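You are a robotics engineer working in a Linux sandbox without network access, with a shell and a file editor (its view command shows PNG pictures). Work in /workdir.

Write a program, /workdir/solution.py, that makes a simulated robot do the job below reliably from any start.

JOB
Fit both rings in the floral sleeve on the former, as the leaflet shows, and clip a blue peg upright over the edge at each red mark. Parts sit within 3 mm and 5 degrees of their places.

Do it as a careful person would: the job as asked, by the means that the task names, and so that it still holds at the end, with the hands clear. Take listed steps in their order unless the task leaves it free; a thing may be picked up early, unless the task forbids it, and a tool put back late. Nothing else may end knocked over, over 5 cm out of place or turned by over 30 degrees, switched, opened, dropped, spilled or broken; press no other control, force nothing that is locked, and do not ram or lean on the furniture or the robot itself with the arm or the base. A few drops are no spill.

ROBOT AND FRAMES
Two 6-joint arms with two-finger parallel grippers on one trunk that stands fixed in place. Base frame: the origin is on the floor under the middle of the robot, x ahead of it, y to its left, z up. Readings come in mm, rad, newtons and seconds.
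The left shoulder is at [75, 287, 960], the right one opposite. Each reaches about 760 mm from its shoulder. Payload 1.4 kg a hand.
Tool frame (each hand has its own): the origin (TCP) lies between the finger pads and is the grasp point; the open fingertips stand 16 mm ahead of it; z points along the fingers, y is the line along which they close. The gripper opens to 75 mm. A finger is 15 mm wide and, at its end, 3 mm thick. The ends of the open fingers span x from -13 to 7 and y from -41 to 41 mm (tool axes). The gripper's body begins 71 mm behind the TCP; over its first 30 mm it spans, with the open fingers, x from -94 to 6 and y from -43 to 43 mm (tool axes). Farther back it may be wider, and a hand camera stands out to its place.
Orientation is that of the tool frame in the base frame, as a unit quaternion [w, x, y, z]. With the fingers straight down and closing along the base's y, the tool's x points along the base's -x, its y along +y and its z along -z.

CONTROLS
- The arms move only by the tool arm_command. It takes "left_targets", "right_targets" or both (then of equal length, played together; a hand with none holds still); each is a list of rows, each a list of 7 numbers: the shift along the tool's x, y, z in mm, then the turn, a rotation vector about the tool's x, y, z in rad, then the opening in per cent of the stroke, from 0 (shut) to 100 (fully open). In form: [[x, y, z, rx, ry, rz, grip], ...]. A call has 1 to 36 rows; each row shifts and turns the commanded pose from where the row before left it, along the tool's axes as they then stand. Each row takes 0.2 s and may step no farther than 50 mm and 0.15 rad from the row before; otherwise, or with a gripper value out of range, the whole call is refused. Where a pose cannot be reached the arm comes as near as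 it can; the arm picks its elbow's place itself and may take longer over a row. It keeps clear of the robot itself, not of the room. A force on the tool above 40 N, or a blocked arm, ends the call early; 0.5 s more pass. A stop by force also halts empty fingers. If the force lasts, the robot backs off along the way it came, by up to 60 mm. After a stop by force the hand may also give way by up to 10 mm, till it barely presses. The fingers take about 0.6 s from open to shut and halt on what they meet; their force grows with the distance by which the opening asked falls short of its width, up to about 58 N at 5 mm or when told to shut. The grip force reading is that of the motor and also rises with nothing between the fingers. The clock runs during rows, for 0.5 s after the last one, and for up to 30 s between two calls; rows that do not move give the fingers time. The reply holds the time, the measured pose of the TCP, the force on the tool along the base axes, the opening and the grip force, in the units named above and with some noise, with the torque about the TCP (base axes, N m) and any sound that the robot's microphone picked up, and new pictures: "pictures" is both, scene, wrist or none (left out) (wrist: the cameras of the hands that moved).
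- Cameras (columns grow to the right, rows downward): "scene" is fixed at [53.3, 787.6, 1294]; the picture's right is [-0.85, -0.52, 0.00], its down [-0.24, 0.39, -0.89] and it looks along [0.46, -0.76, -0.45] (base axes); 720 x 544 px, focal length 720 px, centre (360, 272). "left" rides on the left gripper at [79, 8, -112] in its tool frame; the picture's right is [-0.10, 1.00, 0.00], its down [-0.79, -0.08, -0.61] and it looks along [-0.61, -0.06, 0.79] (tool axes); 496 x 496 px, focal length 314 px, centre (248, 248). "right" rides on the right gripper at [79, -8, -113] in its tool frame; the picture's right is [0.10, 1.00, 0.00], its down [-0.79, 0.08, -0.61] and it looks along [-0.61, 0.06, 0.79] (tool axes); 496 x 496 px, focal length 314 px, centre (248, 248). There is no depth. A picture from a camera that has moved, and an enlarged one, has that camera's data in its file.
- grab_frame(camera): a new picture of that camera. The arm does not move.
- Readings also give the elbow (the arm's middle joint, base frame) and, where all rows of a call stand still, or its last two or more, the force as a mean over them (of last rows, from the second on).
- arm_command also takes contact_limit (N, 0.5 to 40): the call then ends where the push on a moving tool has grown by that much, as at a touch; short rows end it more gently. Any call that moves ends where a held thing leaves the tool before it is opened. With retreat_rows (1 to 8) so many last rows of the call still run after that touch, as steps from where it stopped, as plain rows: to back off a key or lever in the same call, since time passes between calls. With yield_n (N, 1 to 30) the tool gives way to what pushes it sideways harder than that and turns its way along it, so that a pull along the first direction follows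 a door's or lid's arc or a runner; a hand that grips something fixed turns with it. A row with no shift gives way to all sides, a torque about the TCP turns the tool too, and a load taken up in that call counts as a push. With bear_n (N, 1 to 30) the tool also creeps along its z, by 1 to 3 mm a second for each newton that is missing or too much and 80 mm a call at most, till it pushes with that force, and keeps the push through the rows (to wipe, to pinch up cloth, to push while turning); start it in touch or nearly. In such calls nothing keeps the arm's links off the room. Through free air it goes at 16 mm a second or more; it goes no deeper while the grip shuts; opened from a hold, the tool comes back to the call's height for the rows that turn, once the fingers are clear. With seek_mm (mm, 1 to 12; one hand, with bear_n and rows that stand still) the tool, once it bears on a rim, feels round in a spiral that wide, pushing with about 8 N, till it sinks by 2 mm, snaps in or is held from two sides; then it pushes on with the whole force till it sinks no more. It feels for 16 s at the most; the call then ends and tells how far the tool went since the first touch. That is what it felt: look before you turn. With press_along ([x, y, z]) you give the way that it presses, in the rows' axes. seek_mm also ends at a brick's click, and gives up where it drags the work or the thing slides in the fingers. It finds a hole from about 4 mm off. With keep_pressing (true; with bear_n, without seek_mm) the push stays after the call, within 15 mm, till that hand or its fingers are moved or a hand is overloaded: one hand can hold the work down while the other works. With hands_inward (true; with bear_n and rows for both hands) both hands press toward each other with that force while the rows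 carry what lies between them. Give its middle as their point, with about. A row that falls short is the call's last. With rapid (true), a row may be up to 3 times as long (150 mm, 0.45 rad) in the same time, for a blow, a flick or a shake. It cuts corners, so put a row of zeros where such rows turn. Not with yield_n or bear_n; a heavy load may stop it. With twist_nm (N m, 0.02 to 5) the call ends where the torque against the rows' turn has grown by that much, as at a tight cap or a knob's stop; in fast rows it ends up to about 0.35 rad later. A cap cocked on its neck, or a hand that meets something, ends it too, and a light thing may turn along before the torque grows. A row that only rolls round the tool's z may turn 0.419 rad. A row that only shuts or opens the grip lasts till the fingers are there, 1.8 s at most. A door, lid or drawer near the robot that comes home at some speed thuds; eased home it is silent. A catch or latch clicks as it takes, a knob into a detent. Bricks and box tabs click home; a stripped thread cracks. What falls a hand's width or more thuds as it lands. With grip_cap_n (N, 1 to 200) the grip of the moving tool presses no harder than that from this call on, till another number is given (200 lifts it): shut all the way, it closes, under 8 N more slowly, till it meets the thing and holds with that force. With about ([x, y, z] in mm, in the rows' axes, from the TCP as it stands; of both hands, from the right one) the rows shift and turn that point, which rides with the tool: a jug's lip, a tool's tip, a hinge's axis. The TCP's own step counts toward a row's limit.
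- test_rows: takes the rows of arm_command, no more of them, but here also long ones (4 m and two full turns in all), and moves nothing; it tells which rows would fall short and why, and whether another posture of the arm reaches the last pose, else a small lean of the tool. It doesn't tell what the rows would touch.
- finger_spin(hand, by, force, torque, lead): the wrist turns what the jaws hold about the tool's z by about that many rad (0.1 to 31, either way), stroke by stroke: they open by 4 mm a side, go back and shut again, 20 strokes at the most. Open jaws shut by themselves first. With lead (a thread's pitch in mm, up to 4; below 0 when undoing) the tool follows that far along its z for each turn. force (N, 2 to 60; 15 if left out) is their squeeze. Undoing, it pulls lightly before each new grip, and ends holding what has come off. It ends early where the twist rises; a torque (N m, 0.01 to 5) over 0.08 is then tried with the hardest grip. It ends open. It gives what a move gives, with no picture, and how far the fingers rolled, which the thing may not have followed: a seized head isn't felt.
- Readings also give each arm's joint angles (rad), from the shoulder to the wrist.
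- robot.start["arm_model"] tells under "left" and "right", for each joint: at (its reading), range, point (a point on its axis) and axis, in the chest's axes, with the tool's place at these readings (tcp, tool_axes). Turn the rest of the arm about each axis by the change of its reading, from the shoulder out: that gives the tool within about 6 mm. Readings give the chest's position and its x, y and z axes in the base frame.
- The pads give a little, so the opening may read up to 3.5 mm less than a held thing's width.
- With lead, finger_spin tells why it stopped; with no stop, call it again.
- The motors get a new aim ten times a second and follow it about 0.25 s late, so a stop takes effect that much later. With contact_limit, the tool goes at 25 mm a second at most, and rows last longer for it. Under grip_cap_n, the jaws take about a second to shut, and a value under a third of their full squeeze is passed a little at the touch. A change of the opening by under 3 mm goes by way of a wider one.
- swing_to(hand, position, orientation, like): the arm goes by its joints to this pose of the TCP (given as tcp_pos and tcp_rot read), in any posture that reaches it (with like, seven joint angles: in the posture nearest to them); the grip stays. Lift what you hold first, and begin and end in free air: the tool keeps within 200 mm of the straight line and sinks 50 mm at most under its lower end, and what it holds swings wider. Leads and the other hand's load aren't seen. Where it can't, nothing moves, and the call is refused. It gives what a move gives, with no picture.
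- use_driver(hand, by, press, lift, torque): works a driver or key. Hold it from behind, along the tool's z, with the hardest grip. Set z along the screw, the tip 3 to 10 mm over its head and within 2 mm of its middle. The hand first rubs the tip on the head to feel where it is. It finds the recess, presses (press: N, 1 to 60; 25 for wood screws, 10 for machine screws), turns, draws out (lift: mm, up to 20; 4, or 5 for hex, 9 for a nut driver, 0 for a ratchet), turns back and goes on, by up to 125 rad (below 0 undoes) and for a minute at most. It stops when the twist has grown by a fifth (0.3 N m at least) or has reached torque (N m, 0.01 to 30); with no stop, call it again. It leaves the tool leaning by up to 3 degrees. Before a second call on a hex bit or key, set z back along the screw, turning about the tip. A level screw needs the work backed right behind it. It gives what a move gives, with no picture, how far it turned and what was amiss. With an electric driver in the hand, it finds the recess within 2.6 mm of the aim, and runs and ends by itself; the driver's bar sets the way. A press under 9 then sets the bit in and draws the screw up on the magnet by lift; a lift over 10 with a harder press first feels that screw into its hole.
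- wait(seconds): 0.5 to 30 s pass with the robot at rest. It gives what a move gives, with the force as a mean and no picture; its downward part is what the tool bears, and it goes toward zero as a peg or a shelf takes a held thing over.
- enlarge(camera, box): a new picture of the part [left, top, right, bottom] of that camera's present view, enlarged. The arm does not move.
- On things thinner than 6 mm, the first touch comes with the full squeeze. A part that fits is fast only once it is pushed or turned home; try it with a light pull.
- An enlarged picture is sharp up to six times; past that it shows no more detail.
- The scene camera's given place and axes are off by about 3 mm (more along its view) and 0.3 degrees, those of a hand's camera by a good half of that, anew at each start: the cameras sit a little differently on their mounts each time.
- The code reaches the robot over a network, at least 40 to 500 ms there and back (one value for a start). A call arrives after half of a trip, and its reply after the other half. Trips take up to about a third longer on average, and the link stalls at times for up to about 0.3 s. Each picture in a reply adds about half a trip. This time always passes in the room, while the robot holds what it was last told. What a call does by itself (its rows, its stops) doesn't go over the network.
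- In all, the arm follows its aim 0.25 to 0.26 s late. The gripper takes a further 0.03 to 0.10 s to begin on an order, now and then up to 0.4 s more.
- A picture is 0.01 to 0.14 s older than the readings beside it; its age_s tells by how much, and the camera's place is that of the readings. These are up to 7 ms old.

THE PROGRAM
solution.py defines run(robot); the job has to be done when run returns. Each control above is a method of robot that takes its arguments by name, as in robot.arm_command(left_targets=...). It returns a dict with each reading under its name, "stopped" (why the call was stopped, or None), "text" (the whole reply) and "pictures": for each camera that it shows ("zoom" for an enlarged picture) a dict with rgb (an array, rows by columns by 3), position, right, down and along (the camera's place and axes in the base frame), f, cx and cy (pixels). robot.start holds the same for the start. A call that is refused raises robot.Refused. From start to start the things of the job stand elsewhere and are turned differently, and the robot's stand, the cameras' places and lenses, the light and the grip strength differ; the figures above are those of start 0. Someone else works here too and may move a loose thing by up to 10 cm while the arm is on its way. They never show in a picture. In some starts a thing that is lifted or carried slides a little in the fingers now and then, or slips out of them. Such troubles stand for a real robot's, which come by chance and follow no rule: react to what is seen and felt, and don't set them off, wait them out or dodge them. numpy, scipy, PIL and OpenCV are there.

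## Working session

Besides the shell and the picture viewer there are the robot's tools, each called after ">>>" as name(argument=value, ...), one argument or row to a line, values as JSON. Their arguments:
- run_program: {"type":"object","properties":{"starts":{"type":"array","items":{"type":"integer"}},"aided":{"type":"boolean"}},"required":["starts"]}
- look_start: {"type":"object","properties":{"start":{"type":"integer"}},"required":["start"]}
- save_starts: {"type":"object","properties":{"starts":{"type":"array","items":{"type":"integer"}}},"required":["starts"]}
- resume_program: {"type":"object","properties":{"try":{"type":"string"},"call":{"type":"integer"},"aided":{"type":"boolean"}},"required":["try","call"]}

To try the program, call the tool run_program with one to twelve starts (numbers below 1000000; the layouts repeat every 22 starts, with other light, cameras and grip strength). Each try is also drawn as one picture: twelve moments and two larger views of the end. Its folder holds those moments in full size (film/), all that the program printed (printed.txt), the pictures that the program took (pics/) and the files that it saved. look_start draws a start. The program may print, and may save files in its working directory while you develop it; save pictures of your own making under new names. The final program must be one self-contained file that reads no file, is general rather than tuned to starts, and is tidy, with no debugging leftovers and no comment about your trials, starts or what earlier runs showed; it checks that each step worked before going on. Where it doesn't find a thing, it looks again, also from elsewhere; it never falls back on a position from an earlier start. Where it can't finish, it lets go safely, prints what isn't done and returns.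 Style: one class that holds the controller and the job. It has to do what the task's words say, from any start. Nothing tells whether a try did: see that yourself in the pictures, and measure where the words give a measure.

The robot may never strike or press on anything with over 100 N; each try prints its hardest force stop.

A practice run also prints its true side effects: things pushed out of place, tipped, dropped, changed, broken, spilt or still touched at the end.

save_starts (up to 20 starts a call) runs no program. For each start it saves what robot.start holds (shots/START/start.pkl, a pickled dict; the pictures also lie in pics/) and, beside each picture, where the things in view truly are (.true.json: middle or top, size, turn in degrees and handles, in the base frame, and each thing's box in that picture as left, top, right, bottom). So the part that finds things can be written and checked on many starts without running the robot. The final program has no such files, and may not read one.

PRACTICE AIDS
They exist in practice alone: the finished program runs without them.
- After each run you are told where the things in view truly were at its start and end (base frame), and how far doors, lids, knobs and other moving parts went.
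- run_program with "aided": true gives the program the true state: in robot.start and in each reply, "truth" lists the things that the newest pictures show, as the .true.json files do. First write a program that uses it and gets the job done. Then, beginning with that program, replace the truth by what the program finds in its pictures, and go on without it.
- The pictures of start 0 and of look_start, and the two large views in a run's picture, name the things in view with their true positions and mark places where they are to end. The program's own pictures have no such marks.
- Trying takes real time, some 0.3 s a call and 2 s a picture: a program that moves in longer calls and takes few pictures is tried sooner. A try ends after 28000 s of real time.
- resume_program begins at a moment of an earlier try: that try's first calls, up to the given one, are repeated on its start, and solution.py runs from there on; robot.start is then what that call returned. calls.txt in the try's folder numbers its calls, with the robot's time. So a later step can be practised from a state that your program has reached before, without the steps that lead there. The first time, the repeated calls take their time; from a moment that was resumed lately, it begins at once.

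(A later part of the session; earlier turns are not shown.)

```bash
cd /workdir && cat job.py
```

```text
    # ------------------------------------------------------------ finding things

    def furnish(self):
        """The kit as it is laid out on its board."""
        flat = doubt([0.3, 0.3, 0], [0, 0, 0.2])
        self.world = {'board': thing(board_solids(), np.eye(4)),
                      'former': thing(former_solids(), np.eye(4), doubt([0.5, 0.5, 0], [0, 0, 1]), flat),
                      'plain': thing(ring_solids(False), pose(PLAIN_REST), doubt([1, 1, 0], 0), flat),
                      'spoked': thing(ring_solids(True), pose(SPOKED_REST), doubt([1, 1, 0], [0, 0, 1]), flat)}
        self.world.update({slot: thing(peg_solids(PEG_ON_RAIL), racked_peg(slot)) for slot in range(9)})

    def board_from(self, hand, view):
        """Looks for the board in a picture, beginning at its row of blue pegs."""
        arm = self.arms[hand]
        eye = forward(arm.chain, arm.q)[0] @ arm.mount
        rack = np.mean(PEG_SLOTS, 0)
        for pixels in blue_patches(view):
            points = cast(view, eye, pixels, BOARD_HEIGHT + rack[2])
            along = np.linalg.eigh(np.cov(points[:, :2].T))[1][:, 1]
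            ends = np.percentile(points[:, :2] @ along, [1, 99])
            if not 150 < ends[1] - ends[0] < 450:
                continue
            middle = points.mean(0) + np.r_[along, 0] * (ends.mean() - points.mean(0)[:2] @ along)
            facing = wrap(bearing(along) + np.pi / 2, np.pi)
            for yaw in facing + np.array([0, -7, 7, 180]) * DEG:
                place = inv(pose(middle, yaw=yaw) @ pose(-rack)) @ eye
                lever = carry(place[:3, 3] - rack)
                camera = Rec(pose=place, doubt=lever @ doubt(12, 3) @ lever.T, screens=self.camera(hand).screens)
                result = fit(view, camera, list(self.world.values()))
                self.debug_look(hand, view, result)
                if found(result.things[0], 0.72, 200) and found(result.things[1], 0.8, 150):
                    yaw = yaw_of(eye @ inv(result.camera.pose))
                    self.board = pose(eye[:3, 3], yaw=yaw) @ pose(-result.camera.pose[:3, 3])
                    self.learn(hand, result.camera.pose @ inv(arm.mount), result.camera.pose[:3, 3], result.camera.doubt)
                    return True
        return False

    def register(self, hand):
        """Ties the second arm's readings to the board; its first picture may lie far from where it is expected."""
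        arm = self.arms[hand]
        for aside, distance in ((0, 480), (-15, 420), (15, 520)):
            self.go(hand, self.vantage(hand, np.array([-40, 0, 40.0]), aside * DEG, distance))
            view, camera = self.snap(hand), self.camera(hand)
            for pan, nod in sorted(product((0, -6, 6), (0, -6, 6)), key=np.linalg.norm):
                seed = moved(camera, camera.pose @ pose(axes=turn(np.array([nod, pan, 0]) * DEG)))
                result = self.match(hand, view, seed, self.world)
                self.debug_look(hand, view, result)
                if found(result.things['board'], 0.72, 150) and found(result.things['former'], 0.8, 120):
                    self.learn(hand, result.camera.pose @ inv(arm.mount), result.camera.pose[:3, 3], result.camera.doubt)
                    return view
        raise Trouble(f'the {hand} camera does not find the board')

    def survey(self):
        """Finds the board, and ties both arms to it."""
        def scan(hand, y, heading):
            place = pose([330, y, BOARD_HEIGHT + 280], tool_axes(heading * DEG, 15 * DEG))
            self.swing(hand, inverse(self.arms[hand].chain, place)[0])
            return self.snap(hand)

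        self.furnish()
        for arm in self.arms.values():
            arm.sightings.clear()
        calibrated = self.calibrate_camera('left', scan('left', 330, 0))
        for y, heading in ((-300, 10), (-340, 25), (-380, -5), (-200, 25), (-200, -15)):
            view = scan('right', y, heading)
            self.calibrate_camera('right', view)
            if self.board_from('right', view):
                break
        else:
            raise Trouble('the board is not found')
        view = self.register('left')
        if not calibrated:
            self.calibrate_camera('left', view)
        self.world['sleeve'] = thing(sleeve_solids(), pose(SLEEVE_REST), doubt([3, 3, 0], 0), doubt([0.3, 0.3, 0], 0))

    def sweep(self, hand, name, sight, radius):
        """Searches a picture for a thing that is not where it was: on the former, and on the board within that radius."""
        item = self.world[name]
        grid = np.array(list(product(np.arange(-radius, radius + 1, 45.0), repeat=2)))
        height, unsure = (0, doubt([18, 18, 0], 0)) if name == 'sleeve' else (9, doubt([18, 18, 6], [4, 4, 0]))
        places = [(Z * HOME[name], doubt(4, [4, 4, 0]))]
        for x, y in grid[np.argsort(np.linalg.norm(grid, axis=1))]:
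            place = item.pose[:3, 3] * [1, 1, 0] + [x, y, height]
            if np.hypot(x, y) < radius + 15 and np.hypot(*place[:2]) > 90:
                places.append((place, unsure))
        best = None
        for place, unsure in places:
            for yaw in np.array([0, 40, 80] if name == 'spoked' else [0]) * DEG:
                seed = moved(item, pose(place, yaw=yaw_of(item.pose) + yaw), unsure + doubt(0, [0, 0, 10 * (name == 'spoked')]))
                trial = self.match(hand, sight.view, sight.camera, {name: seed})
                if found(trial.things[name], 0.7, 100) and (best is None or trial.score > best.score):
                    best = trial
            if best and best.things[name].share > 0.93:
                break
        if best:
            self.debug_look(hand, sight.view, best)
            self.debug('FOUND', name, best.things[name].pose[:3, 3], lean_of(best.things[name].pose) / DEG)
            self.world[name] = best.things[name]
        return best is not None

    def locate(self, hand, name):
        """Looks at a loose thing, and for it if it has been moved."""
        for aside, distance, radius in ((0, 400, 135), (20, 470, 180), (-20, 520, 270)):
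            target = self.world[name].pose[:3, 3] * [1, 1, 0] + Z * 40
            self.travel(hand, self.vantage(hand, target, aside * DEG, distance, 45 * DEG))
            sight = self.look(hand)
            if sight.good and (found(self.world[name], 0.8, 100) or self.sweep(hand, name, sight, radius)):
                return
        raise Trouble(f'the {NAMES[name]} is not found')

    # ------------------------------------------------------------ picking up and setting down

    def descend(self, hand, goal, within, axes):
        """Comes straight down to just over the goal, and eases the finger tips onto it."""
        self.rise(hand, goal[2, 3] - self.tool(hand)[2, 3] + 2, pace=6)
        self.settle(hand, goal, within, CORNER, axes)

    def grip(self, hand, name, low, high):
        """Shuts the fingers, and checks that they have met something of that width."""
        self.set_grip(hand, 0, grip_cap_n=200)
        self.debug('grip', self.width(hand), self.readings[hand + '_finger_force'])
        if not low < self.width(hand) < high:
            raise Trouble(f'the fingers missed the {NAMES.get(name, "peg")}')

    def hold(self, hand, name, load, slack, shift, turn_deg):
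        """Records what the hand now holds (given in the tool's frame), and where it came from."""
        arm = self.arms[hand]
        del self.world[name]
        arm.held, arm.load, load.slack = name, load, slack
        arm.origin, arm.held_width = self.tool(hand), self.width(hand)
        self.unsure_hold(hand, shift, turn_deg)

    def unsure_hold(self, hand, shift, turn_deg):
        """Allows for the held thing having slid or turned between the finger tips."""
        load = self.arms[hand].load
        lever = carry(load.pose[:3, 3] - CORNER)
        load.doubt = lever @ doubt(shift, turn_deg) @ lever.T

    def take(self, hand, name, grasp, opening, widths):
        """Comes down on a thing from above, looks whether all is still in its place, and shuts the fingers on it."""
        self.arms[hand].grip = 100 * opening / STROKE
        before = self.world[name].pose
        self.travel(hand, raised(grasp, 55))
        for height in (22, 0):
            self.look(hand)
            item = self.world[name]
            if not found(item, 0.62) or np.linalg.norm(item.pose[:3, 3] - before[:3, 3]) > 8:
                raise Trouble(f'the {NAMES[name]} has moved')
            if 'sleeve' in self.world and self.world['sleeve'].seen > 60 and not found(self.world['sleeve'], 0.4):
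                raise Trouble('the sleeve has moved')
            goal = pose(item.pose[:3, 3] - before[:3, 3]) @ grasp
            if height:
                self.go(hand, raised(goal, height), pace=20)
        axes = tool_axes(bearing(goal[:3, 1]) - np.pi / 2, 0)
        self.settle(hand, raised(goal, 18), spread([2, 1.5, 6], 2), CORNER, axes)
        self.descend(hand, goal, spread([2, 1.5, 1.2], 1.5), axes)
        self.grip(hand, name, *widths)
        tool = self.tool(hand)
        sideways = ((apply(tool, CORNER) - apply(goal, CORNER)) @ tool[:3, 1]) * tool[:3, 1]
        self.hold(hand, name, reframed(moved(item, pose(sideways) @ item.pose), inv(tool)), doubt(0.3, 0.3), 1.0, 3.0)

    def let_go(self, hand, opening, **options):
        arm = self.arms[hand]
        self.world[arm.held], arm.held, arm.load = self.carried(hand), None, None
        self.set_grip(hand, opening, **options)

    def watch(self, hand, point, size, own=True):
        """Looks at what the hand holds with its own camera and with the other hand's."""
        sightings = []
        for eye in [hand] * own + [other(hand)]:
            self.look(eye, *((None, None) if eye == hand else (point, size)))
            sightings.append(found(self.arms[hand].load, 0.55))
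        if not any(sightings):
            raise Trouble(f'the {NAMES.get(self.arms[hand].held, "peg")} is not seen in the fingers')

    def carrying_tilt(self, hand, radius, height, depth):
        """The least tilt of a pinch on a round edge that can be brought to that height on the former, and its heading."""
        headings = bearing(-self.shoulder(hand)) - np.array([35, 30, 25, 20]) * DEG
        for tilt in np.arange(30, 80, 2) * DEG:
            for heading in headings:
                if self.reach(hand, rim_pinch(radius, height, depth, heading, tilt)) > 22:
                    return tilt, heading
        return 80 * DEG, headings[0]

    def rim_grasp(self, hand, name, radius, height, depth, tilts):
        """A pinch on a round thing's edge that is within reach and clear of its neighbours."""
        place = self.world[name].pose
        toward = bearing(place[:3, 3] - self.shoulder(hand)) - yaw_of(place)
        best = None
        for tilt in np.arange(min(tilts), tilts[1] + 1e-3, 3 * DEG):
            for aside in np.array([-12, -24, 0, -36, 12, -48, -60, -72]) * DEG:
                grasp = place @ rim_pinch(radius, height, depth, toward + aside, tilt)
                sunk = max(-apply(grasp, CORNER)[2], 0)
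                grasp = raised(grasp, sunk)
                if self.reach(hand, grasp, raised(grasp, 55)) > 9:
                    room = min(self.clearance(hand, raised(grasp, 2 * (sunk > 0)), 22, name), 6)
                    if best is None or room > best[0] + 0.5:
                        best = room, grasp
            if best and best[0] >= 6:
                break
        if best is None or best[0] < 0.5:
            raise Trouble(f'the {NAMES[name]} cannot be reached')
        self.debug('plan', name, np.array(tilts) / DEG, best[0], np.arccos(-best[1][2, 2]) / DEG)
        return best[1]

    def line_up(self, hand, stage, within, point, size):
        """Watches the held ring or sleeve and corrects the hand, till it stands at the pose that stage gives."""
        arm = self.arms[hand]
        for attempt in range(7):
            self.watch(hand, point, size, own=attempt % 3 == 0)
            error = offset(stage() @ arm.load.pose, self.carried(hand).pose)
            self.debug('lower', error[:3], error[3:] / DEG)
            if (np.abs(error) < within * (1 + attempt / 8)).all():
                return
            self.settle(hand, stage(), 0.75 * within, arm.load.pose[:3, 3])
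        raise Trouble(f'the {NAMES[arm.held]} does not line up')

    def lower_round(self, hand, heading, height):
        """Carries the held ring or sleeve over the former's posts and down round them to that height."""
        arm = self.arms[hand]

        def stage(z=height):
            load, middle = self.carried(hand).pose, self.world['former'].pose[:3, 3] + Z * z
            tool = pose(middle, turn(np.cross(load[:3, 2], Z)) @ load[:3, :3]) @ inv(arm.load.pose)
            return self.leaned(hand, about(middle, Z * wrap(heading + np.pi / 2 - bearing(tool[:3, 1]))) @ tool, middle)

        above = POST_TOP + 35
        start = self.carried(hand).pose[:3, 3]
        self.rise(hand, 25)
        self.go(hand, self.leaned(hand, raised(self.tool(hand), above - start[2] - 25), start + Z * above), stage(above))
        self.unsure_hold(hand, 1.5, 5)
        self.watch(hand, Z * 150, 420)
        self.go(hand, stage(above - 15), stage(100), stage(height + 12), pace=25)
        self.line_up(hand, stage, spread([1.0, 1.0, 2], [0.9, 0.9, 5]), Z * 60, 260)

    # ------------------------------------------------------------ the rings and the sleeve

    def in_place(self, name, shift=2.6, lean=2.5):
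        """Whether the last look found that part at its place on the former."""
        item = self.world[name]
        error = item.pose[:3, 3] + item.pose[:3, 2] * SLEEVE_HEIGHT / 2 * (name == 'sleeve')
        error = error - self.world['former'].pose[:3, 3] - Z * (HOME[name] + SLEEVE_HEIGHT / 2 * (name == 'sleeve'))
        self.debug('placed', name, error, lean_of(item.pose) / DEG, item.seen, item.share)
        return found(item, 0.55) and np.linalg.norm(error) < shift and lean_of(item.pose) < lean * DEG

    def confirm(self, hand, name, point, size):
        """Looks whether a part that was let go has come to its place."""
        for _ in range(2):
            self.look(hand, point, size)
            if self.in_place(name):
                return self.fitted.add(name)
        raise Trouble(f'the {NAMES[name]} is not in its place')

    def fit_plain_ring(self):
        """Drops the plain ring round the former's step."""
        hand = 'left'
        tilt, heading = self.carrying_tilt(hand, RING, STEP_TOP + 7, 5)
        self.travel('right', self.vantage('right', Z * 80, 28 * DEG, 420))
        self.look('right')
        if self.arms[hand].held is None:
            self.locate(hand, 'sleeve')
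            self.locate(hand, 'plain')
            if self.in_place('plain'):
                return self.fitted.add('plain')
            self.take(hand, 'plain', self.rim_grasp(hand, 'plain', RING, 0, 5, (tilt, 58 * DEG)), 22, (0.8, 4))
        self.lower_round(hand, heading, STEP_TOP + 7.5)
        self.let_go(hand, 9)
        self.world['plain'] = moved(self.world['plain'], raised(self.world['former'].pose, HOME['plain'] + 1),
                                    doubt([1, 1, 2], [1.5, 1.5, 0]))
        self.go(hand, self.leaned(hand, raised(self.tool(hand), 140), self.tool(hand)[:3, 3] + Z * 140), pace=30)
        self.confirm('right', 'plain', Z * 30, 220)

    def fit_sleeve(self):
        """Stands the sleeve on the former's ledge, round the plain ring."""
        hand = 'left'
        tilt, heading = self.carrying_tilt(hand, SLEEVE, RIM + 10, 8)
        if self.arms[hand].held is None:
            self.locate(hand, 'sleeve')
            if self.in_place('sleeve'):
                return self.fitted.add('sleeve')
            grasp = self.rim_grasp(hand, 'sleeve', SLEEVE - 0.3, SLEEVE_HEIGHT, 8, (tilt, 72 * DEG))
            self.take(hand, 'sleeve', grasp, 16, (-1, 3))
        self.lower_round(hand, heading, LEDGE + 9)
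        self.rise(hand, LEDGE - 3 - self.carried(hand).pose[2, 3], pace=4)
        self.watch(hand, Z * 70, 260, own=False)
        self.let_go(hand, 12)
        self.world['sleeve'].doubt = doubt(1, [1, 1, 0])
        self.world['sleeve'].slack = doubt([0.4, 0.4, 0.2], [0.1, 0.1, 0])
        self.rise(hand, 25)
        self.confirm('right', 'sleeve', Z * 70, 260)

    def hub_grasp(self, hand, seat):
        """A pinch on the spoked ring's hub with which it can be brought to its seat."""
        rest, facing = self.world['spoked'].pose, bearing(-self.shoulder(hand)) - yaw_of(seat)
        for tilt, aside in product(range(25, 63), (-5, 0, -10, -15)):
            hold = pinch(Z * 3.0, facing + aside * DEG, tilt * DEG)
            if self.reach(hand, rest @ hold, raised(seat @ hold, 10)) > 9 and self.clearance(hand, rest @ hold, 54, 'spoked') > 1:
                self.debug('hold', tilt, self.clearance(hand, rest @ hold, 54, 'spoked'))
                return rest @ hold
        raise Trouble('the spoked ring cannot be brought to the former')

    def fit_spoked_ring(self):
        """Lays the spoked ring in the sleeve's top, hub up, with its spokes in the posts' notches."""
        hand = 'right'
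        arm = self.arms[hand]

        def seat(ring, z=0):
            former = self.world['former'].pose
            middle = (former[:3, 3] + apply(self.world['sleeve'].pose, Z * SLEEVE_HEIGHT)) / 2
            return pose([*middle[:2], SEAT + z], yaw=yaw_of(ring.pose) + wrap(yaw_of(former) - yaw_of(ring.pose), 120 * DEG))

        def stage(z=12):
            place = seat(self.carried(hand), z)
            return self.leaned(hand, place @ inv(arm.load.pose), place[:3, 3])

        self.world.pop('plain', None)
        self.travel('left', self.vantage('left', Z * RIM, -8 * DEG, 400, 36 * DEG))
        self.look('left')
        if arm.held is None:
            self.locate(hand, 'spoked')
            self.take(hand, 'spoked', self.hub_grasp(hand, seat(self.world['spoked'])), 54, (35, 42))
        self.rise(hand, 25)
        self.go(hand, raised(self.tool(hand), max(SEAT + 50 - self.carried(hand).pose[2, 3], 0)), stage(45), stage(24))
        self.unsure_hold(hand, 1.5, 3)
        self.line_up(hand, stage, spread([0.9, 0.9, 3], 1.1), Z * RIM, 220)
        self.rise(hand, SEAT - 4 - self.carried(hand).pose[2, 3], pace=4)
        self.watch(hand, Z * RIM, 220, own=False)
        self.let_go(hand, 52)
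        self.world['spoked'].doubt = doubt(1, 1)
        self.world['sleeve'].doubt = doubt([1, 1, 0.5], [0.5, 0.5, 0])
        self.rise(hand, 30)
        self.confirm('left', 'spoked', Z * RIM, 220)
        ring = self.world['spoked']
        ring.pose = ring.pose @ pose(yaw=120 * DEG * round((yaw_of(self.world['former'].pose) - yaw_of(ring.pose)) / (120 * DEG)))
```

```bash
cd /workdir && cat pegs.py dev.py m6.py build.py
```

```text
    # ------------------------------------------------------------ turning the former

    def stand_by(self, hand):
        """Puts a hand where it is out of the other's way and its camera sees the top of the former."""
        aside, distance = (-25, 440) if hand == 'left' else (45, 500)
        goal = self.vantage(hand, Z * 110, aside * DEG, distance, 33 * DEG)
        if np.linalg.norm(goal[:3, 3] - self.tool(hand)[:3, 3]) > 40:
            self.travel(hand, goal)

    def post_tilt(self, hand, *angles):
        return self.best_tilt(hand, lambda tilt: [raised(post_pinch(a, tilt), 10) for a in angles], 42, 70)

    def turn_former(self, hand, post, goal):
        """Turns the former by one of its posts, till that post stands at the goal's bearing."""
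        self.stand_by(other(hand))
        if self.turning:
            self.find_turn(other(hand))
        for _ in range(3):
            begin = yaw_of(self.world['former'].pose) + post * 120 * DEG
            angle = wrap(goal - begin)
            if abs(angle) < 5 * DEG:
                return
            tilt = self.post_tilt(hand, begin, goal).tilt
            self.debug('turn', hand, post, begin / DEG, goal / DEG, tilt / DEG)

            def grasp(turned=0.0):
                return self.world['former'].pose @ post_pinch(post * 120 * DEG + turned, tilt)

            self.arms[hand].grip = 100 * 28 / STROKE
            self.travel(hand, self.lifted(hand, grasp(), 26))
            self.look(hand)
            axes = turn(Z * begin)
            self.settle(hand, raised(grasp(), 20), spread([2.5, 2, 4], 1.2), CORNER, axes)
            self.descend(hand, raised(grasp(), 0.5), spread([2.5, 2, 1.5], 1.2), axes)
            self.grip(hand, 'post', POST_WIDTH - 2.5, POST_WIDTH + 2.5)
            self.turning = angle
            arc = np.linspace(0, angle + 2.5 * DEG * np.sign(angle), int(abs(angle) / (4 * DEG)) + 2)
            self.go(hand, *[raised(grasp(turned), -3) for turned in arc[1:]])
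            self.set_grip(hand, 28)
            self.rise(hand, 30)
            self.find_turn(other(hand))
        raise Trouble('the former does not turn')

    def find_turn(self, hand):
        """Measures how far the former has turned, and checks that all on it has come along."""
        parts = ('former', 'sleeve', 'spoked')
        before = {name: self.world[name] for name in (*parts, *self.clipped.values())}

        def suppose(angle, unsure):
            motion = about(before['former'].pose[:3, 3], Z * angle)
            for name, item in before.items():
                more = doubt([1.2, 1.2, 0], [0, 0, unsure * (name != 'sleeve')])
                self.world[name] = moved(item, motion @ item.pose, item.doubt + more)

        view, best = self.snap(hand, Z * 100, 270), None
        for angle in np.linspace(self.turning, 0, int(abs(self.turning) / (12 * DEG)) + 2):
            suppose(angle, 3.5)
            trial = self.match(hand, view, self.camera(hand), {name: self.world[name] for name in ('board', *parts)})
            self.debug_look(hand, view, trial)
            if best is None or trial.score > best.score:
                best = trial
            if found(trial.things['former'], 0.8) and found(trial.things['spoked'], 0.8):
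                break
        suppose(wrap(yaw_of(best.things['former'].pose) - yaw_of(before['former'].pose)), 1.5)
        self.turning = 0
        self.look(hand, view=view)
        self.debug('turned', 'former', self.world['former'].pose[:3, 3], yaw_of(self.world['former'].pose) / DEG, yaw_of(self.world['spoked'].pose) / DEG)
        self.check_seats()

    def check_seats(self):
        """Stops the work where the spoked ring or the sleeve has left its seat."""
        for name in ('spoked', 'sleeve'):
            if not self.in_place(name, 9, 6) and self.world[name].seen > 100:
                raise Trouble(f'the {NAMES[name]} has left its seat')

    # ------------------------------------------------------------ the pegs

    def peg_place(self, mark, lean=PEG_CLIPPED / 2):
        """The pose of a peg whose jaws close evenly on the ring and the sleeve at that mark.

        At the usual lean its outer half stands upright against the sleeve.
        """
        ring, sleeve = self.world['spoked'].pose, self.world['sleeve'].pose
        angle = yaw_of(ring) + MARKS[mark]
        rim = apply(sleeve, SLEEVE * spoke(angle - yaw_of(sleeve)) + Z * SLEEVE_HEIGHT)
        wall = min((rim - ring[:3, 3]) @ spoke(angle), SLEEVE)
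        pivot = ring[:3, 3] * [1, 1, 0] + ((wall + RING - WIRE) / 2 + PEG_RISE * lean) * spoke(angle)
        return pose(pivot + Z * ((RIM + rim[2]) / 2 + PEG_RISE), turn(Z * angle) @ turn(Y * lean))

    def peg_aim(self, mark):
        """Where a peg is let go: it rises and leans out a little as it bites."""
        return raised(self.peg_place(mark, self.variant.lean * DEG), -0.7)

    def peg_tilt(self, hand, angle):
        """The tilt with which that hand best clips a peg on at that bearing."""
        place = pose(SLEEVE * spoke(angle) + Z * (RIM + PEG_RISE + 22), turn(Z * angle) @ turn(Y * PEG_ON_RAIL / 2))
        rack = [racked_peg(2) @ pose(yaw=10 * DEG)] if hand == 'left' else []
        return self.best_tilt(hand, lambda tilt: [p @ peg_pinch(-np.pi / 2, tilt) for p in [place] + rack], 36, 72)

    def grab_peg(self, hand, peg, hold):
        """Comes down on a standing peg and pinches its handles, which opens its jaws."""
        self.arms[hand].grip = 100 * 32 / STROKE
        grasp = self.world[peg].pose @ hold
        hover = next((z for z in (22, 34, 46) if self.clearance(hand, raised(grasp, z), 32, peg) > 10), 58)
        self.travel(hand, self.lifted(hand, grasp, hover))
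        for unsure in (doubt([0.3, 0.6, 1.2], 0.5), doubt([1, 6, 3], [5, 2, 2])):
            self.world[peg].doubt = self.world[peg].doubt + unsure
            self.look(hand)
            if found(self.world[peg], 0.45, 15):
                break
        else:
            raise Trouble('a peg is not in its place')
        rest = self.world[peg].pose
        self.go(hand, raised(rest @ hold, 14), raised(rest @ hold, 1), pace=12)
        self.settle(hand, rest @ hold, spread([2, 1.5, 1.3], 1.5), CORNER, rest[:3, :3])
        self.grip(hand, peg, 3, 10)
        held = inv(self.tool(hand)) @ rest
        held = about(CORNER, np.cross(held[:3, 0], Y * np.sign(held[1, 0]))) @ held
        held[1, 3] = 0
        self.hold(hand, peg, thing(peg_solids(PEG_OPEN), held), doubt(0.25, 0.2), 1.2, 2.0)

    def release_peg(self, hand, gape):
        """Eases the squeeze off, so that the jaws close without a jolt, and lifts the fingers clear."""
        peg = self.arms[hand].held
        if self.variant.gentle and gape == PEG_CLIPPED:
            for force in (14, 6, 1):
                self.set_grip(hand, 0, grip_cap_n=force)
                self.debug('eased', self.width(hand), self.readings[hand + '_finger_force'])
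            self.let_go(hand, 16)
            self.set_grip(hand, 28, grip_cap_n=200)
        else:
            self.let_go(hand, 28)
        self.world[peg] = thing(peg_solids(gape), self.world[peg].pose, doubt([1.2, 1.2, 1.8], 2.5), doubt([0.2, 0.2, 0.3], 0.25))
        self.rise(hand, 24)

    def rail_hold(self, hand, peg, place, tilt):
        """A pinch at that tilt on the peg, were it standing at that place on the rail, or None."""
        for askew, spare, room in ((5, 20, 8), (10, 8, 1)):
            hold = peg_pinch((askew - 90) * DEG, tilt)
            if self.reach(hand, place @ hold, raised(place @ hold, 26)) > spare and self.clearance(hand, place @ hold, 32, peg) > room:
                return hold

    def slide_peg(self, hand, peg, tilt):
        """Slides a peg along the rail to where the fingers can take it at that tilt."""
        start = self.world[peg].pose
        places = (pose([PEG_SLOTS[0][0], y, PEG_SLOTS[0][2]], racked_peg(0)[:3, :3])
                  for y in np.arange(RAIL_END, start[1, 3], 15.0)[::-1])
        places = [place for place in places if self.rail_hold(hand, peg, place, tilt) is not None][:3]
        if not places:
            raise Trouble('a peg cannot be taken from the rail')
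        holds = [peg_pinch(heading * DEG, lean * DEG) for heading in (-85, 85) for lean in (40, 30, 20, 10)]
        hold = max(holds, key=lambda h: min(30, self.reach(hand, raised(start @ h, 22), places[-1] @ h)))
        self.debug('slide', peg, start[1, 3], places[-1][1, 3], bearing(hold[:3, 2]) / DEG, np.arccos(-hold[2, 2]) / DEG)
        self.grab_peg(hand, peg, hold)
        goal = pose(places[-1][:3, 3] - self.carried(hand).pose[:3, 3]) @ self.tool(hand)
        self.go(hand, goal, pace=20)
        self.settle(hand, goal, spread([2, 4, 2], 2), CORNER)
        self.release_peg(hand, PEG_ON_RAIL)
        place = pose([places[-1][0, 3], *self.world[peg].pose[1:3, 3]], places[-1][:3, :3])
        self.world[peg] = moved(self.world[peg], place, doubt([0.3, 2, 1.5], [3, 0.5, 0.5]))

    def fetch_peg(self, hand, tilt):
        """Takes a peg off the rail: the left hand from the left end of the row, the right from the right end."""
        if not self.racked:
            raise Trouble('no peg is left on the rail')
        peg = (max if hand == 'left' else min)(self.racked, key=lambda name: self.world[name].pose[1, 3])
        if self.rail_hold(hand, peg, self.world[peg].pose, tilt) is None:
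            self.slide_peg(hand, peg, tilt)
        hold = self.rail_hold(hand, peg, self.world[peg].pose, tilt)
        if hold is None:
            raise Trouble('a peg cannot be taken from the rail')
        self.debug('fetch', hand, peg, tilt / DEG, bearing(hold[:3, 2]) / DEG)
        self.grab_peg(hand, peg, hold)
        self.racked.remove(peg)
        self.rise(hand, 26)

    def aim_peg(self, hand, mark, height, within, point):
        """Watches the held peg and corrects the hand, till that point of the peg stands so high over its aim."""
        arm = self.arms[hand]
        for attempt in range(8):
            self.watch(hand, self.peg_place(mark)[:3, 3] * [0.5, 0.5, 0.9], 200, own=attempt % 2 == 0)
            aim = raised(self.peg_aim(mark), height)
            error = offset(inv(aim) @ self.carried(hand).pose @ pose(point), pose(point))
            self.debug('peg error', height, error[:3], error[3:] / DEG)
            if (np.abs(error) < within * (1 + attempt / 10)).all():
                return
            self.settle(hand, aim @ inv(arm.load.pose), 0.85 * within, apply(arm.load.pose, point), aim[:3, :3], tries=4)
        raise Trouble('a peg does not line up')

    def lower_peg(self, hand, mark):
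        """Lines the held peg's open jaws up over the edge at a mark, and lowers them astride it."""
        arm = self.arms[hand]

        def stage(height):
            return raised(self.peg_aim(mark), height) @ inv(arm.load.pose)

        self.travel(hand, self.lifted(hand, stage(0), 34))
        self.unsure_hold(hand, 1.2, 2.0)
        self.watch(hand, self.peg_place(mark)[:3, 3] * [0.5, 0.5, 0.9], 200)
        within, jaws = spread([1.1, 2, 3.5], [1.8, 1.8, 3]), -Z * 30
        self.go(hand, stage(22), pace=8)
        self.settle(hand, stage(22), 0.8 * within, apply(arm.load.pose, jaws), self.peg_aim(mark)[:3, :3])
        self.aim_peg(hand, mark, 22, within, jaws)
        self.rise(hand, stage(1.5)[2, 3] - self.tool(hand)[2, 3], pace=5)

    def peg_sits(self, mark, shift=2.4, turn_deg=4.2):
        """Whether the peg at that mark was last seen at its place."""
        peg = self.world[self.clipped[mark]]
        error = offset(inv(self.peg_place(mark, (self.variant.lean + 0.8) * DEG)) @ peg.pose, np.eye(4))
        self.debug('peg placed', mark, error[:3], error[3:] / DEG, peg.seen, peg.share)
        return np.linalg.norm(error[:3]) < shift and np.linalg.norm(error[3:]) < turn_deg * DEG

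    def clip_peg(self, hand, mark):
        """Clips a peg from the rail over the edge at a mark, and sets it right where it is not."""
        arm = self.arms[hand]
        tilt = self.peg_tilt(hand, yaw_of(self.peg_place(mark))).tilt
        self.stand_by(other(hand))
        for _ in range(3):
            if mark in self.clipped:
                self.grab_peg(hand, self.clipped[mark], peg_pinch(-np.pi / 2, tilt))
                del self.clipped[mark]
            else:
                if arm.held is None:
                    self.fetch_peg(hand, tilt)
                self.lower_peg(hand, mark)
            self.aim_peg(hand, mark, 0, spread([1.4, 1.0, 1.0], [1.6, 1.5, 3]), -Z * 8)
            peg = self.clipped[mark] = arm.held
            self.release_peg(hand, PEG_CLIPPED)
            self.look(other(hand), Z * 105, 270)
            seen = found(self.world[peg], 0.55)
            self.look(hand)
            self.check_seats()
            if not seen and not found(self.world[peg], 0.55):
                raise Trouble('a peg did not stay on the edge')
            if self.peg_sits(mark):
                return

    def plan_pegs(self):
        """The bearings at which the right and the left hand stop turning each post, and the hand for the peg before it."""
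        def post(hand, angle):
            return self.post_tilt(hand, angle).cost

        def peg(hand, angle):
            return self.peg_tilt(hand, angle).cost

        def strain(*costs):
            return max(costs) + 0.1 * sum(costs)

        last = min(np.array([120, 125]) * DEG, key=lambda a: 8 * (a > 121 * DEG) + strain(
            post('left', a), post('right', a + 120 * DEG), peg('right', a + 20 * DEG), min(peg(h, a - 20 * DEG) for h in HANDS)))
        half = min(np.arange(160, 201, 10) * DEG, key=lambda a: strain(post('left', a), post('right', a), peg('right', a - 60 * DEG)))
        return half, last, min(HANDS, key=lambda hand: peg(hand, last - 20 * DEG))

    # ------------------------------------------------------------ the job

    def steps(self):
        """The leaflet's steps. The former is turned to bring each mark within reach, and ends as it stood."""
        for step in (self.survey, self.fit_plain_ring, self.fit_sleeve, self.fit_spoked_ring):
            yield step,
        half, last, hand = self.plan_pegs()
        self.debug('plan', half / DEG, last / DEG, hand)
        for post in (2, 0, 1):
            yield self.turn_former, 'right', post, half
            yield self.clip_peg, 'right', (3 * post - 2) % 9
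            yield self.turn_former, 'left', post, last
            yield self.clip_peg, hand, (3 * post - 1) % 9
            yield self.clip_peg, 'right', 3 * post

    def recover(self):
        """After a step has failed: finds out what the hands still hold, and lifts them clear."""
        for hand, arm in self.arms.items():
            if arm.held is not None and self.width(hand) < 0.45 * arm.held_width:
                self.debug('LOST', hand, arm.held, self.carried(hand).pose[:3, 3])
                name = arm.held
                self.let_go(hand, 20)
                self.racked.discard(name)
                if name not in NAMES:
                    del self.world[name]
            elif arm.held is None and arm.grip == 0:
                self.set_grip(hand, min(self.width(hand) + 14, STROKE), grip_cap_n=200)
            if arm.sightings and self.clearance(hand, self.tool(hand), self.width(hand)) < 25:
                self.rise(hand, 20)
                self.go(hand, self.lifted(hand, self.tool(hand), 35), pace=20)

    def attempt(self, step, *arguments):
        """Does a step; where it fails, recovers and does it anew."""
        for tries_left in (3, 2, 1, 0):
            try:
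                return step(*arguments)
            except (Trouble, self.robot.Refused) as trouble:
                print(f'{step.__name__}: {trouble}')
                self.debug('TROUBLE', trouble)
                self.recover()
                if not tries_left:
                    raise

    def withdraw(self):
        """Puts back whatever a hand still holds, and takes the hands away from the work."""
        for hand, arm in self.arms.items():
            if arm.held is not None:
                self.travel(hand, self.lifted(hand, arm.origin, 40))
                self.settle(hand, raised(arm.origin, 30), spread([1.5, 1.5, 4], 1.5), CORNER)
                self.descend(hand, arm.origin, spread(2, 2), np.eye(3))
                self.let_go(hand, arm.held_width + 14)
                self.rise(hand, 30)
            if arm.sightings:
                self.stand_by(hand)

    def undone(self):
        """What is not done, after a last look with both cameras."""
        if 'spoked' in self.fitted:
            for hand in HANDS:
                self.look(hand, Z * 105, 270)
            self.fitted -= {name for name in ('sleeve', 'spoked') if not self.in_place(name, 3, 5)}
        amiss = [f'the {NAMES[name]} is not in its place' for name in HOME if name not in self.fitted]
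        amiss += [f'the peg at mark {mark + 1} sits amiss' for mark in self.clipped if not self.peg_sits(mark, 3, 5)]
        return amiss + [f'mark {mark + 1} has no peg' for mark in range(9) if mark not in self.clipped]

    def run(self):
        try:
            for step in self.steps():
                self.debug_step(step)
                self.attempt(*step)
        except (Trouble, self.robot.Refused):
            print('The job is given up.')
        try:
            self.attempt(self.withdraw)
        except (Trouble, self.robot.Refused):
            print('The hands could not be withdrawn.')
        amiss = self.undone()
        print('Not done: ' + '; '.join(amiss) + '.' if amiss else 'Done.')
import pickle, base64, zlib, time as _time, traceback
from PIL import Image as _Image
np.set_printoptions(precision=2, suppress=True, linewidth=220)
_n=[0]
_log=open('log.txt','w',buffering=1)
def _debug(self,*a):
    print(f'[{self.robot.count} t{self.readings.get("time_s",0):.0f}]',*[round(float(x),2) if isinstance(x,(float,np.floating)) else x for x in a],file=_log)
Job.debug=_debug
_last=[None,None]
def _debug_look(self, hand, view, result, load=None):
    if load is None or _last[0] is not view:
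        _n[0]+=1; _last[0]=view; _last[1]=view.rgb.copy()
    im=_last[1]
    if result.edges is not None:
        for p,h in zip(result.edges.pixel.round().astype(int),result.edges.hit): im[p[1],p[0]]=((0,255,0) if load is None else (255,255,0)) if h else (255,0,255)
    _Image.fromarray(im[::-1,::-1]).save(f'L{_n[0]:03d}_{hand[0]}.jpg',quality=90,subsampling=0)
    items=result.things.items() if isinstance(result.things,dict) else zip(self.world,result.things)
    e=offset(result.camera.pose@inv(self.arms[hand].mount),self.tool(hand)) if load is None else offset(result.things['load'].pose,load.pose)
    self.debug(f'  L{_n[0]}{hand[0]} sc{result.score:.2f} {e[:3].round(1)}{(e[3:]/DEG).round(1)}',' '.join(f'{k}:{t.seen}/{t.share:.2f}' for k,t in items if t.seen and (isinstance(k,str) or t.doubt.any())))
Job.debug_look=_debug_look
Job.verbose=False
def _debug_settle(self,hand,error,change,done):
    if self.verbose: self.debug('    s',error.round(1),(change*1000).round(1),(done*1000).round(1),'sag',(self.arms[hand].sag*1000).round(0))
Job.debug_settle=_debug_settle
Job.debug_settled=lambda self,hand,n,e: self.debug('   settled',n,e[:3].round(1),(e[3:]/DEG).round(1))
def skeleton(j,hand,q):
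    ch=j.arms[hand].chain; m=np.eye(4); pts=[]
    for p,ax,an in zip(ch.points,ch.axes,q-ch.at):
        pts.append(apply(m,p)); m=m@about(p,ax*an)
    T=j.truly(hand,j.posture(hand,q)); pts=apply(inv(j.board),pts)
    wrist=apply(T,ch.wrist)
    sp=[(p,45) for p in np.linspace(pts[2],pts[3],8)]+[(p,50) for p in np.linspace(pts[3],wrist,3)]+[(p,45) for p in np.linspace(wrist,apply(T,[-44,0,-110]),4)]
    sp+=[(apply(T,c),r) for c,r in (((-44,0,-86),62),((-22,0,-40),45),((0,0,0),24),((86,0,-122),22))]
    return np.array([np.r_[p,r] for p,r in sp])
def arm_gap(j,hand,q):
    a,b=skeleton(j,hand,q),skeleton(j,other(hand),j.arms[other(hand)].q)
    return (np.linalg.norm(a[:,None,:3]-b[:,:3],axis=2)-a[:,3:]-b[:,3]).min()
Job.checks=False
def _debug_go(self,hand,qs):
    if not self.checks or len(qs)<2: return
    ch=self.arms[hand].chain
    p=np.array([inverse(ch,forward(ch,q)[0])[1:] for q in qs]).min(0)
    who=' '.join(f.name for f in traceback.extract_stack()[-5:-2])
    if p[0]<3 or p[1]<0.02: self.debug('UNREACH',hand,p.round(2),who)
    if self.world and self.arms[hand].sightings:
        c=[self.clearance(hand,self.truly(hand,self.posture(hand,q)),max(self.width(hand),self.arms[hand].grip*0.75)) for q in qs]
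        if min(c)<10: self.debug('NEAR',hand,np.round(c).astype(int).tolist(),who)
        g=min(arm_gap(self,hand,q) for q in qs)
        if g<45: self.debug('ARMS',hand,round(g),who)
Job.debug_go=_debug_go
_sends=open('sends.txt','w',buffering=1)
def _debug_send(self,hand,n):
    a=self.arms[hand]; print(self.robot.count,int(hand=='right'),n,self.readings['time_s'],*a.aim.round(5),*a.q.round(5),*self.readings[hand+'_contact_force'],*self.readings[hand+'_ft_torque'],file=_sends)
Job.debug_send=_debug_send
class Counted:
    def __init__(s,robot,count=0): s._r=robot; s.count=count; s.start=robot.start; s.Refused=robot.Refused; s.truth={}
    def __getattr__(s,n):
        f=getattr(s._r,n)
        def g(*a,**k):
            s.count+=1
            return f(*a,**k)
        return g
def save(j,tag):
    d=dict(vars(j)); r=d.pop('robot'); d['readings']={k:v for k,v in d['readings'].items() if k not in('pictures','truth')}
    for a in j.arms.values(): a.lens=Rec(f=a.lens.f,centre=a.lens.centre,size=a.lens.size); a.bodies={}
    open(f'state_{r.count}_{tag}.pkl','wb').write(pickle.dumps((r.count,d))); j.debug('=== saved',tag)
def restore(robot,blob):
    count,d=pickle.loads(zlib.decompress(base64.b64decode(blob)))
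    j=Job.__new__(Job); vars(j).update(d); j.robot=Counted(robot,count)
    for a in j.arms.values(): a.sag=getattr(a,'sag',np.zeros(6))
    return j
def begin(robot):
    return restore(robot,STATE) if STATE else Job(Counted(robot))
Job.debug_slid=lambda self,yes: yes and self.debug('SLID')
def _debug_step(self,step):
    if self.world and hasattr(self.robot,'_r'): save(self,f'before_{step[0].__name__}')
    self.debug('#####',step[0].__name__,*step[1:])
Job.debug_step=_debug_step
Job.variant=Rec(lean=3.0,gentle=True)
TABLE=[([252.8, 99.5, 1013.2, 252.4, -473.7, 978.2], (4.85, 1)), ([271.7, 31.8, 982.3, 216.8, -509.9, 980.6], (4.85, 1)), ([271.0, 38.4, 982.4, 221.7, -509.6, 980.9], (3, 1)), ([271.6, 39.2, 982.3, 218.3, -509.3, 980.9], (3, 1)), ([271.8, -15.6, 983.6, 179.8, -529.8, 980.6], (3, 1)), ([272.7, 20.0, 982.5, 202.1, -515.9, 1002.4], (3, 1)), ([269.4, 50.7, 982.2, 237.2, -494.8, 980.6], (1, 1)), ([265.0, 69.7, 981.7, 255.2, -474.7, 980.1], (1, 1)), ([271.4, -3.1, 983.3, 296.1, -336.3, 1003.7], (3, 0)), ([270.4, 41.0, 982.2, 222.6, -506.0, 980.3], (3, 0)), ([270.9, 26.4, 974.6, 188.1, -524.2, 980.4], (1, 0)), ([313.5, 110.7, 982.3, 252.0, -470.3, 1019.6], (1, 0))]
def run(robot):
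    j=begin(robot)
    here=np.r_[robot.start['left_tcp_pos'],robot.start['right_tcp_pos']]
    lean,gentle=min(TABLE,key=lambda t:np.linalg.norm(here-t[0]))[1]
    j.variant=Rec(lean=lean,gentle=gentle); j.debug('VARIANT',lean,gentle)
    j.run()
import sys,re,base64,zlib
# usage: build.py main.py [state.pkl|-] [out]
files=['vis.py','arm.py','kit.py','core.py','job.py','pegs.py','dev.py',sys.argv[1]]
parts=[open(f).read() for f in files]
out=parts[0]
for f,p in zip(files[1:],parts[1:]):
    p=re.sub(r'^from (vis|arm|kit|core|job) import \*\n','',p,flags=re.M)
    out+=p if f in('job.py','pegs.py') else '\n\n'+p.lstrip('\n')
out+='\nSTATE=%r\n'%(base64.b64encode(zlib.compress(open(sys.argv[2],'rb').read())).decode() if len(sys.argv)>2 and sys.argv[2]!='-' else '')
open(sys.argv[3] if len(sys.argv)>3 else 'solution.py','w').write(out)
```

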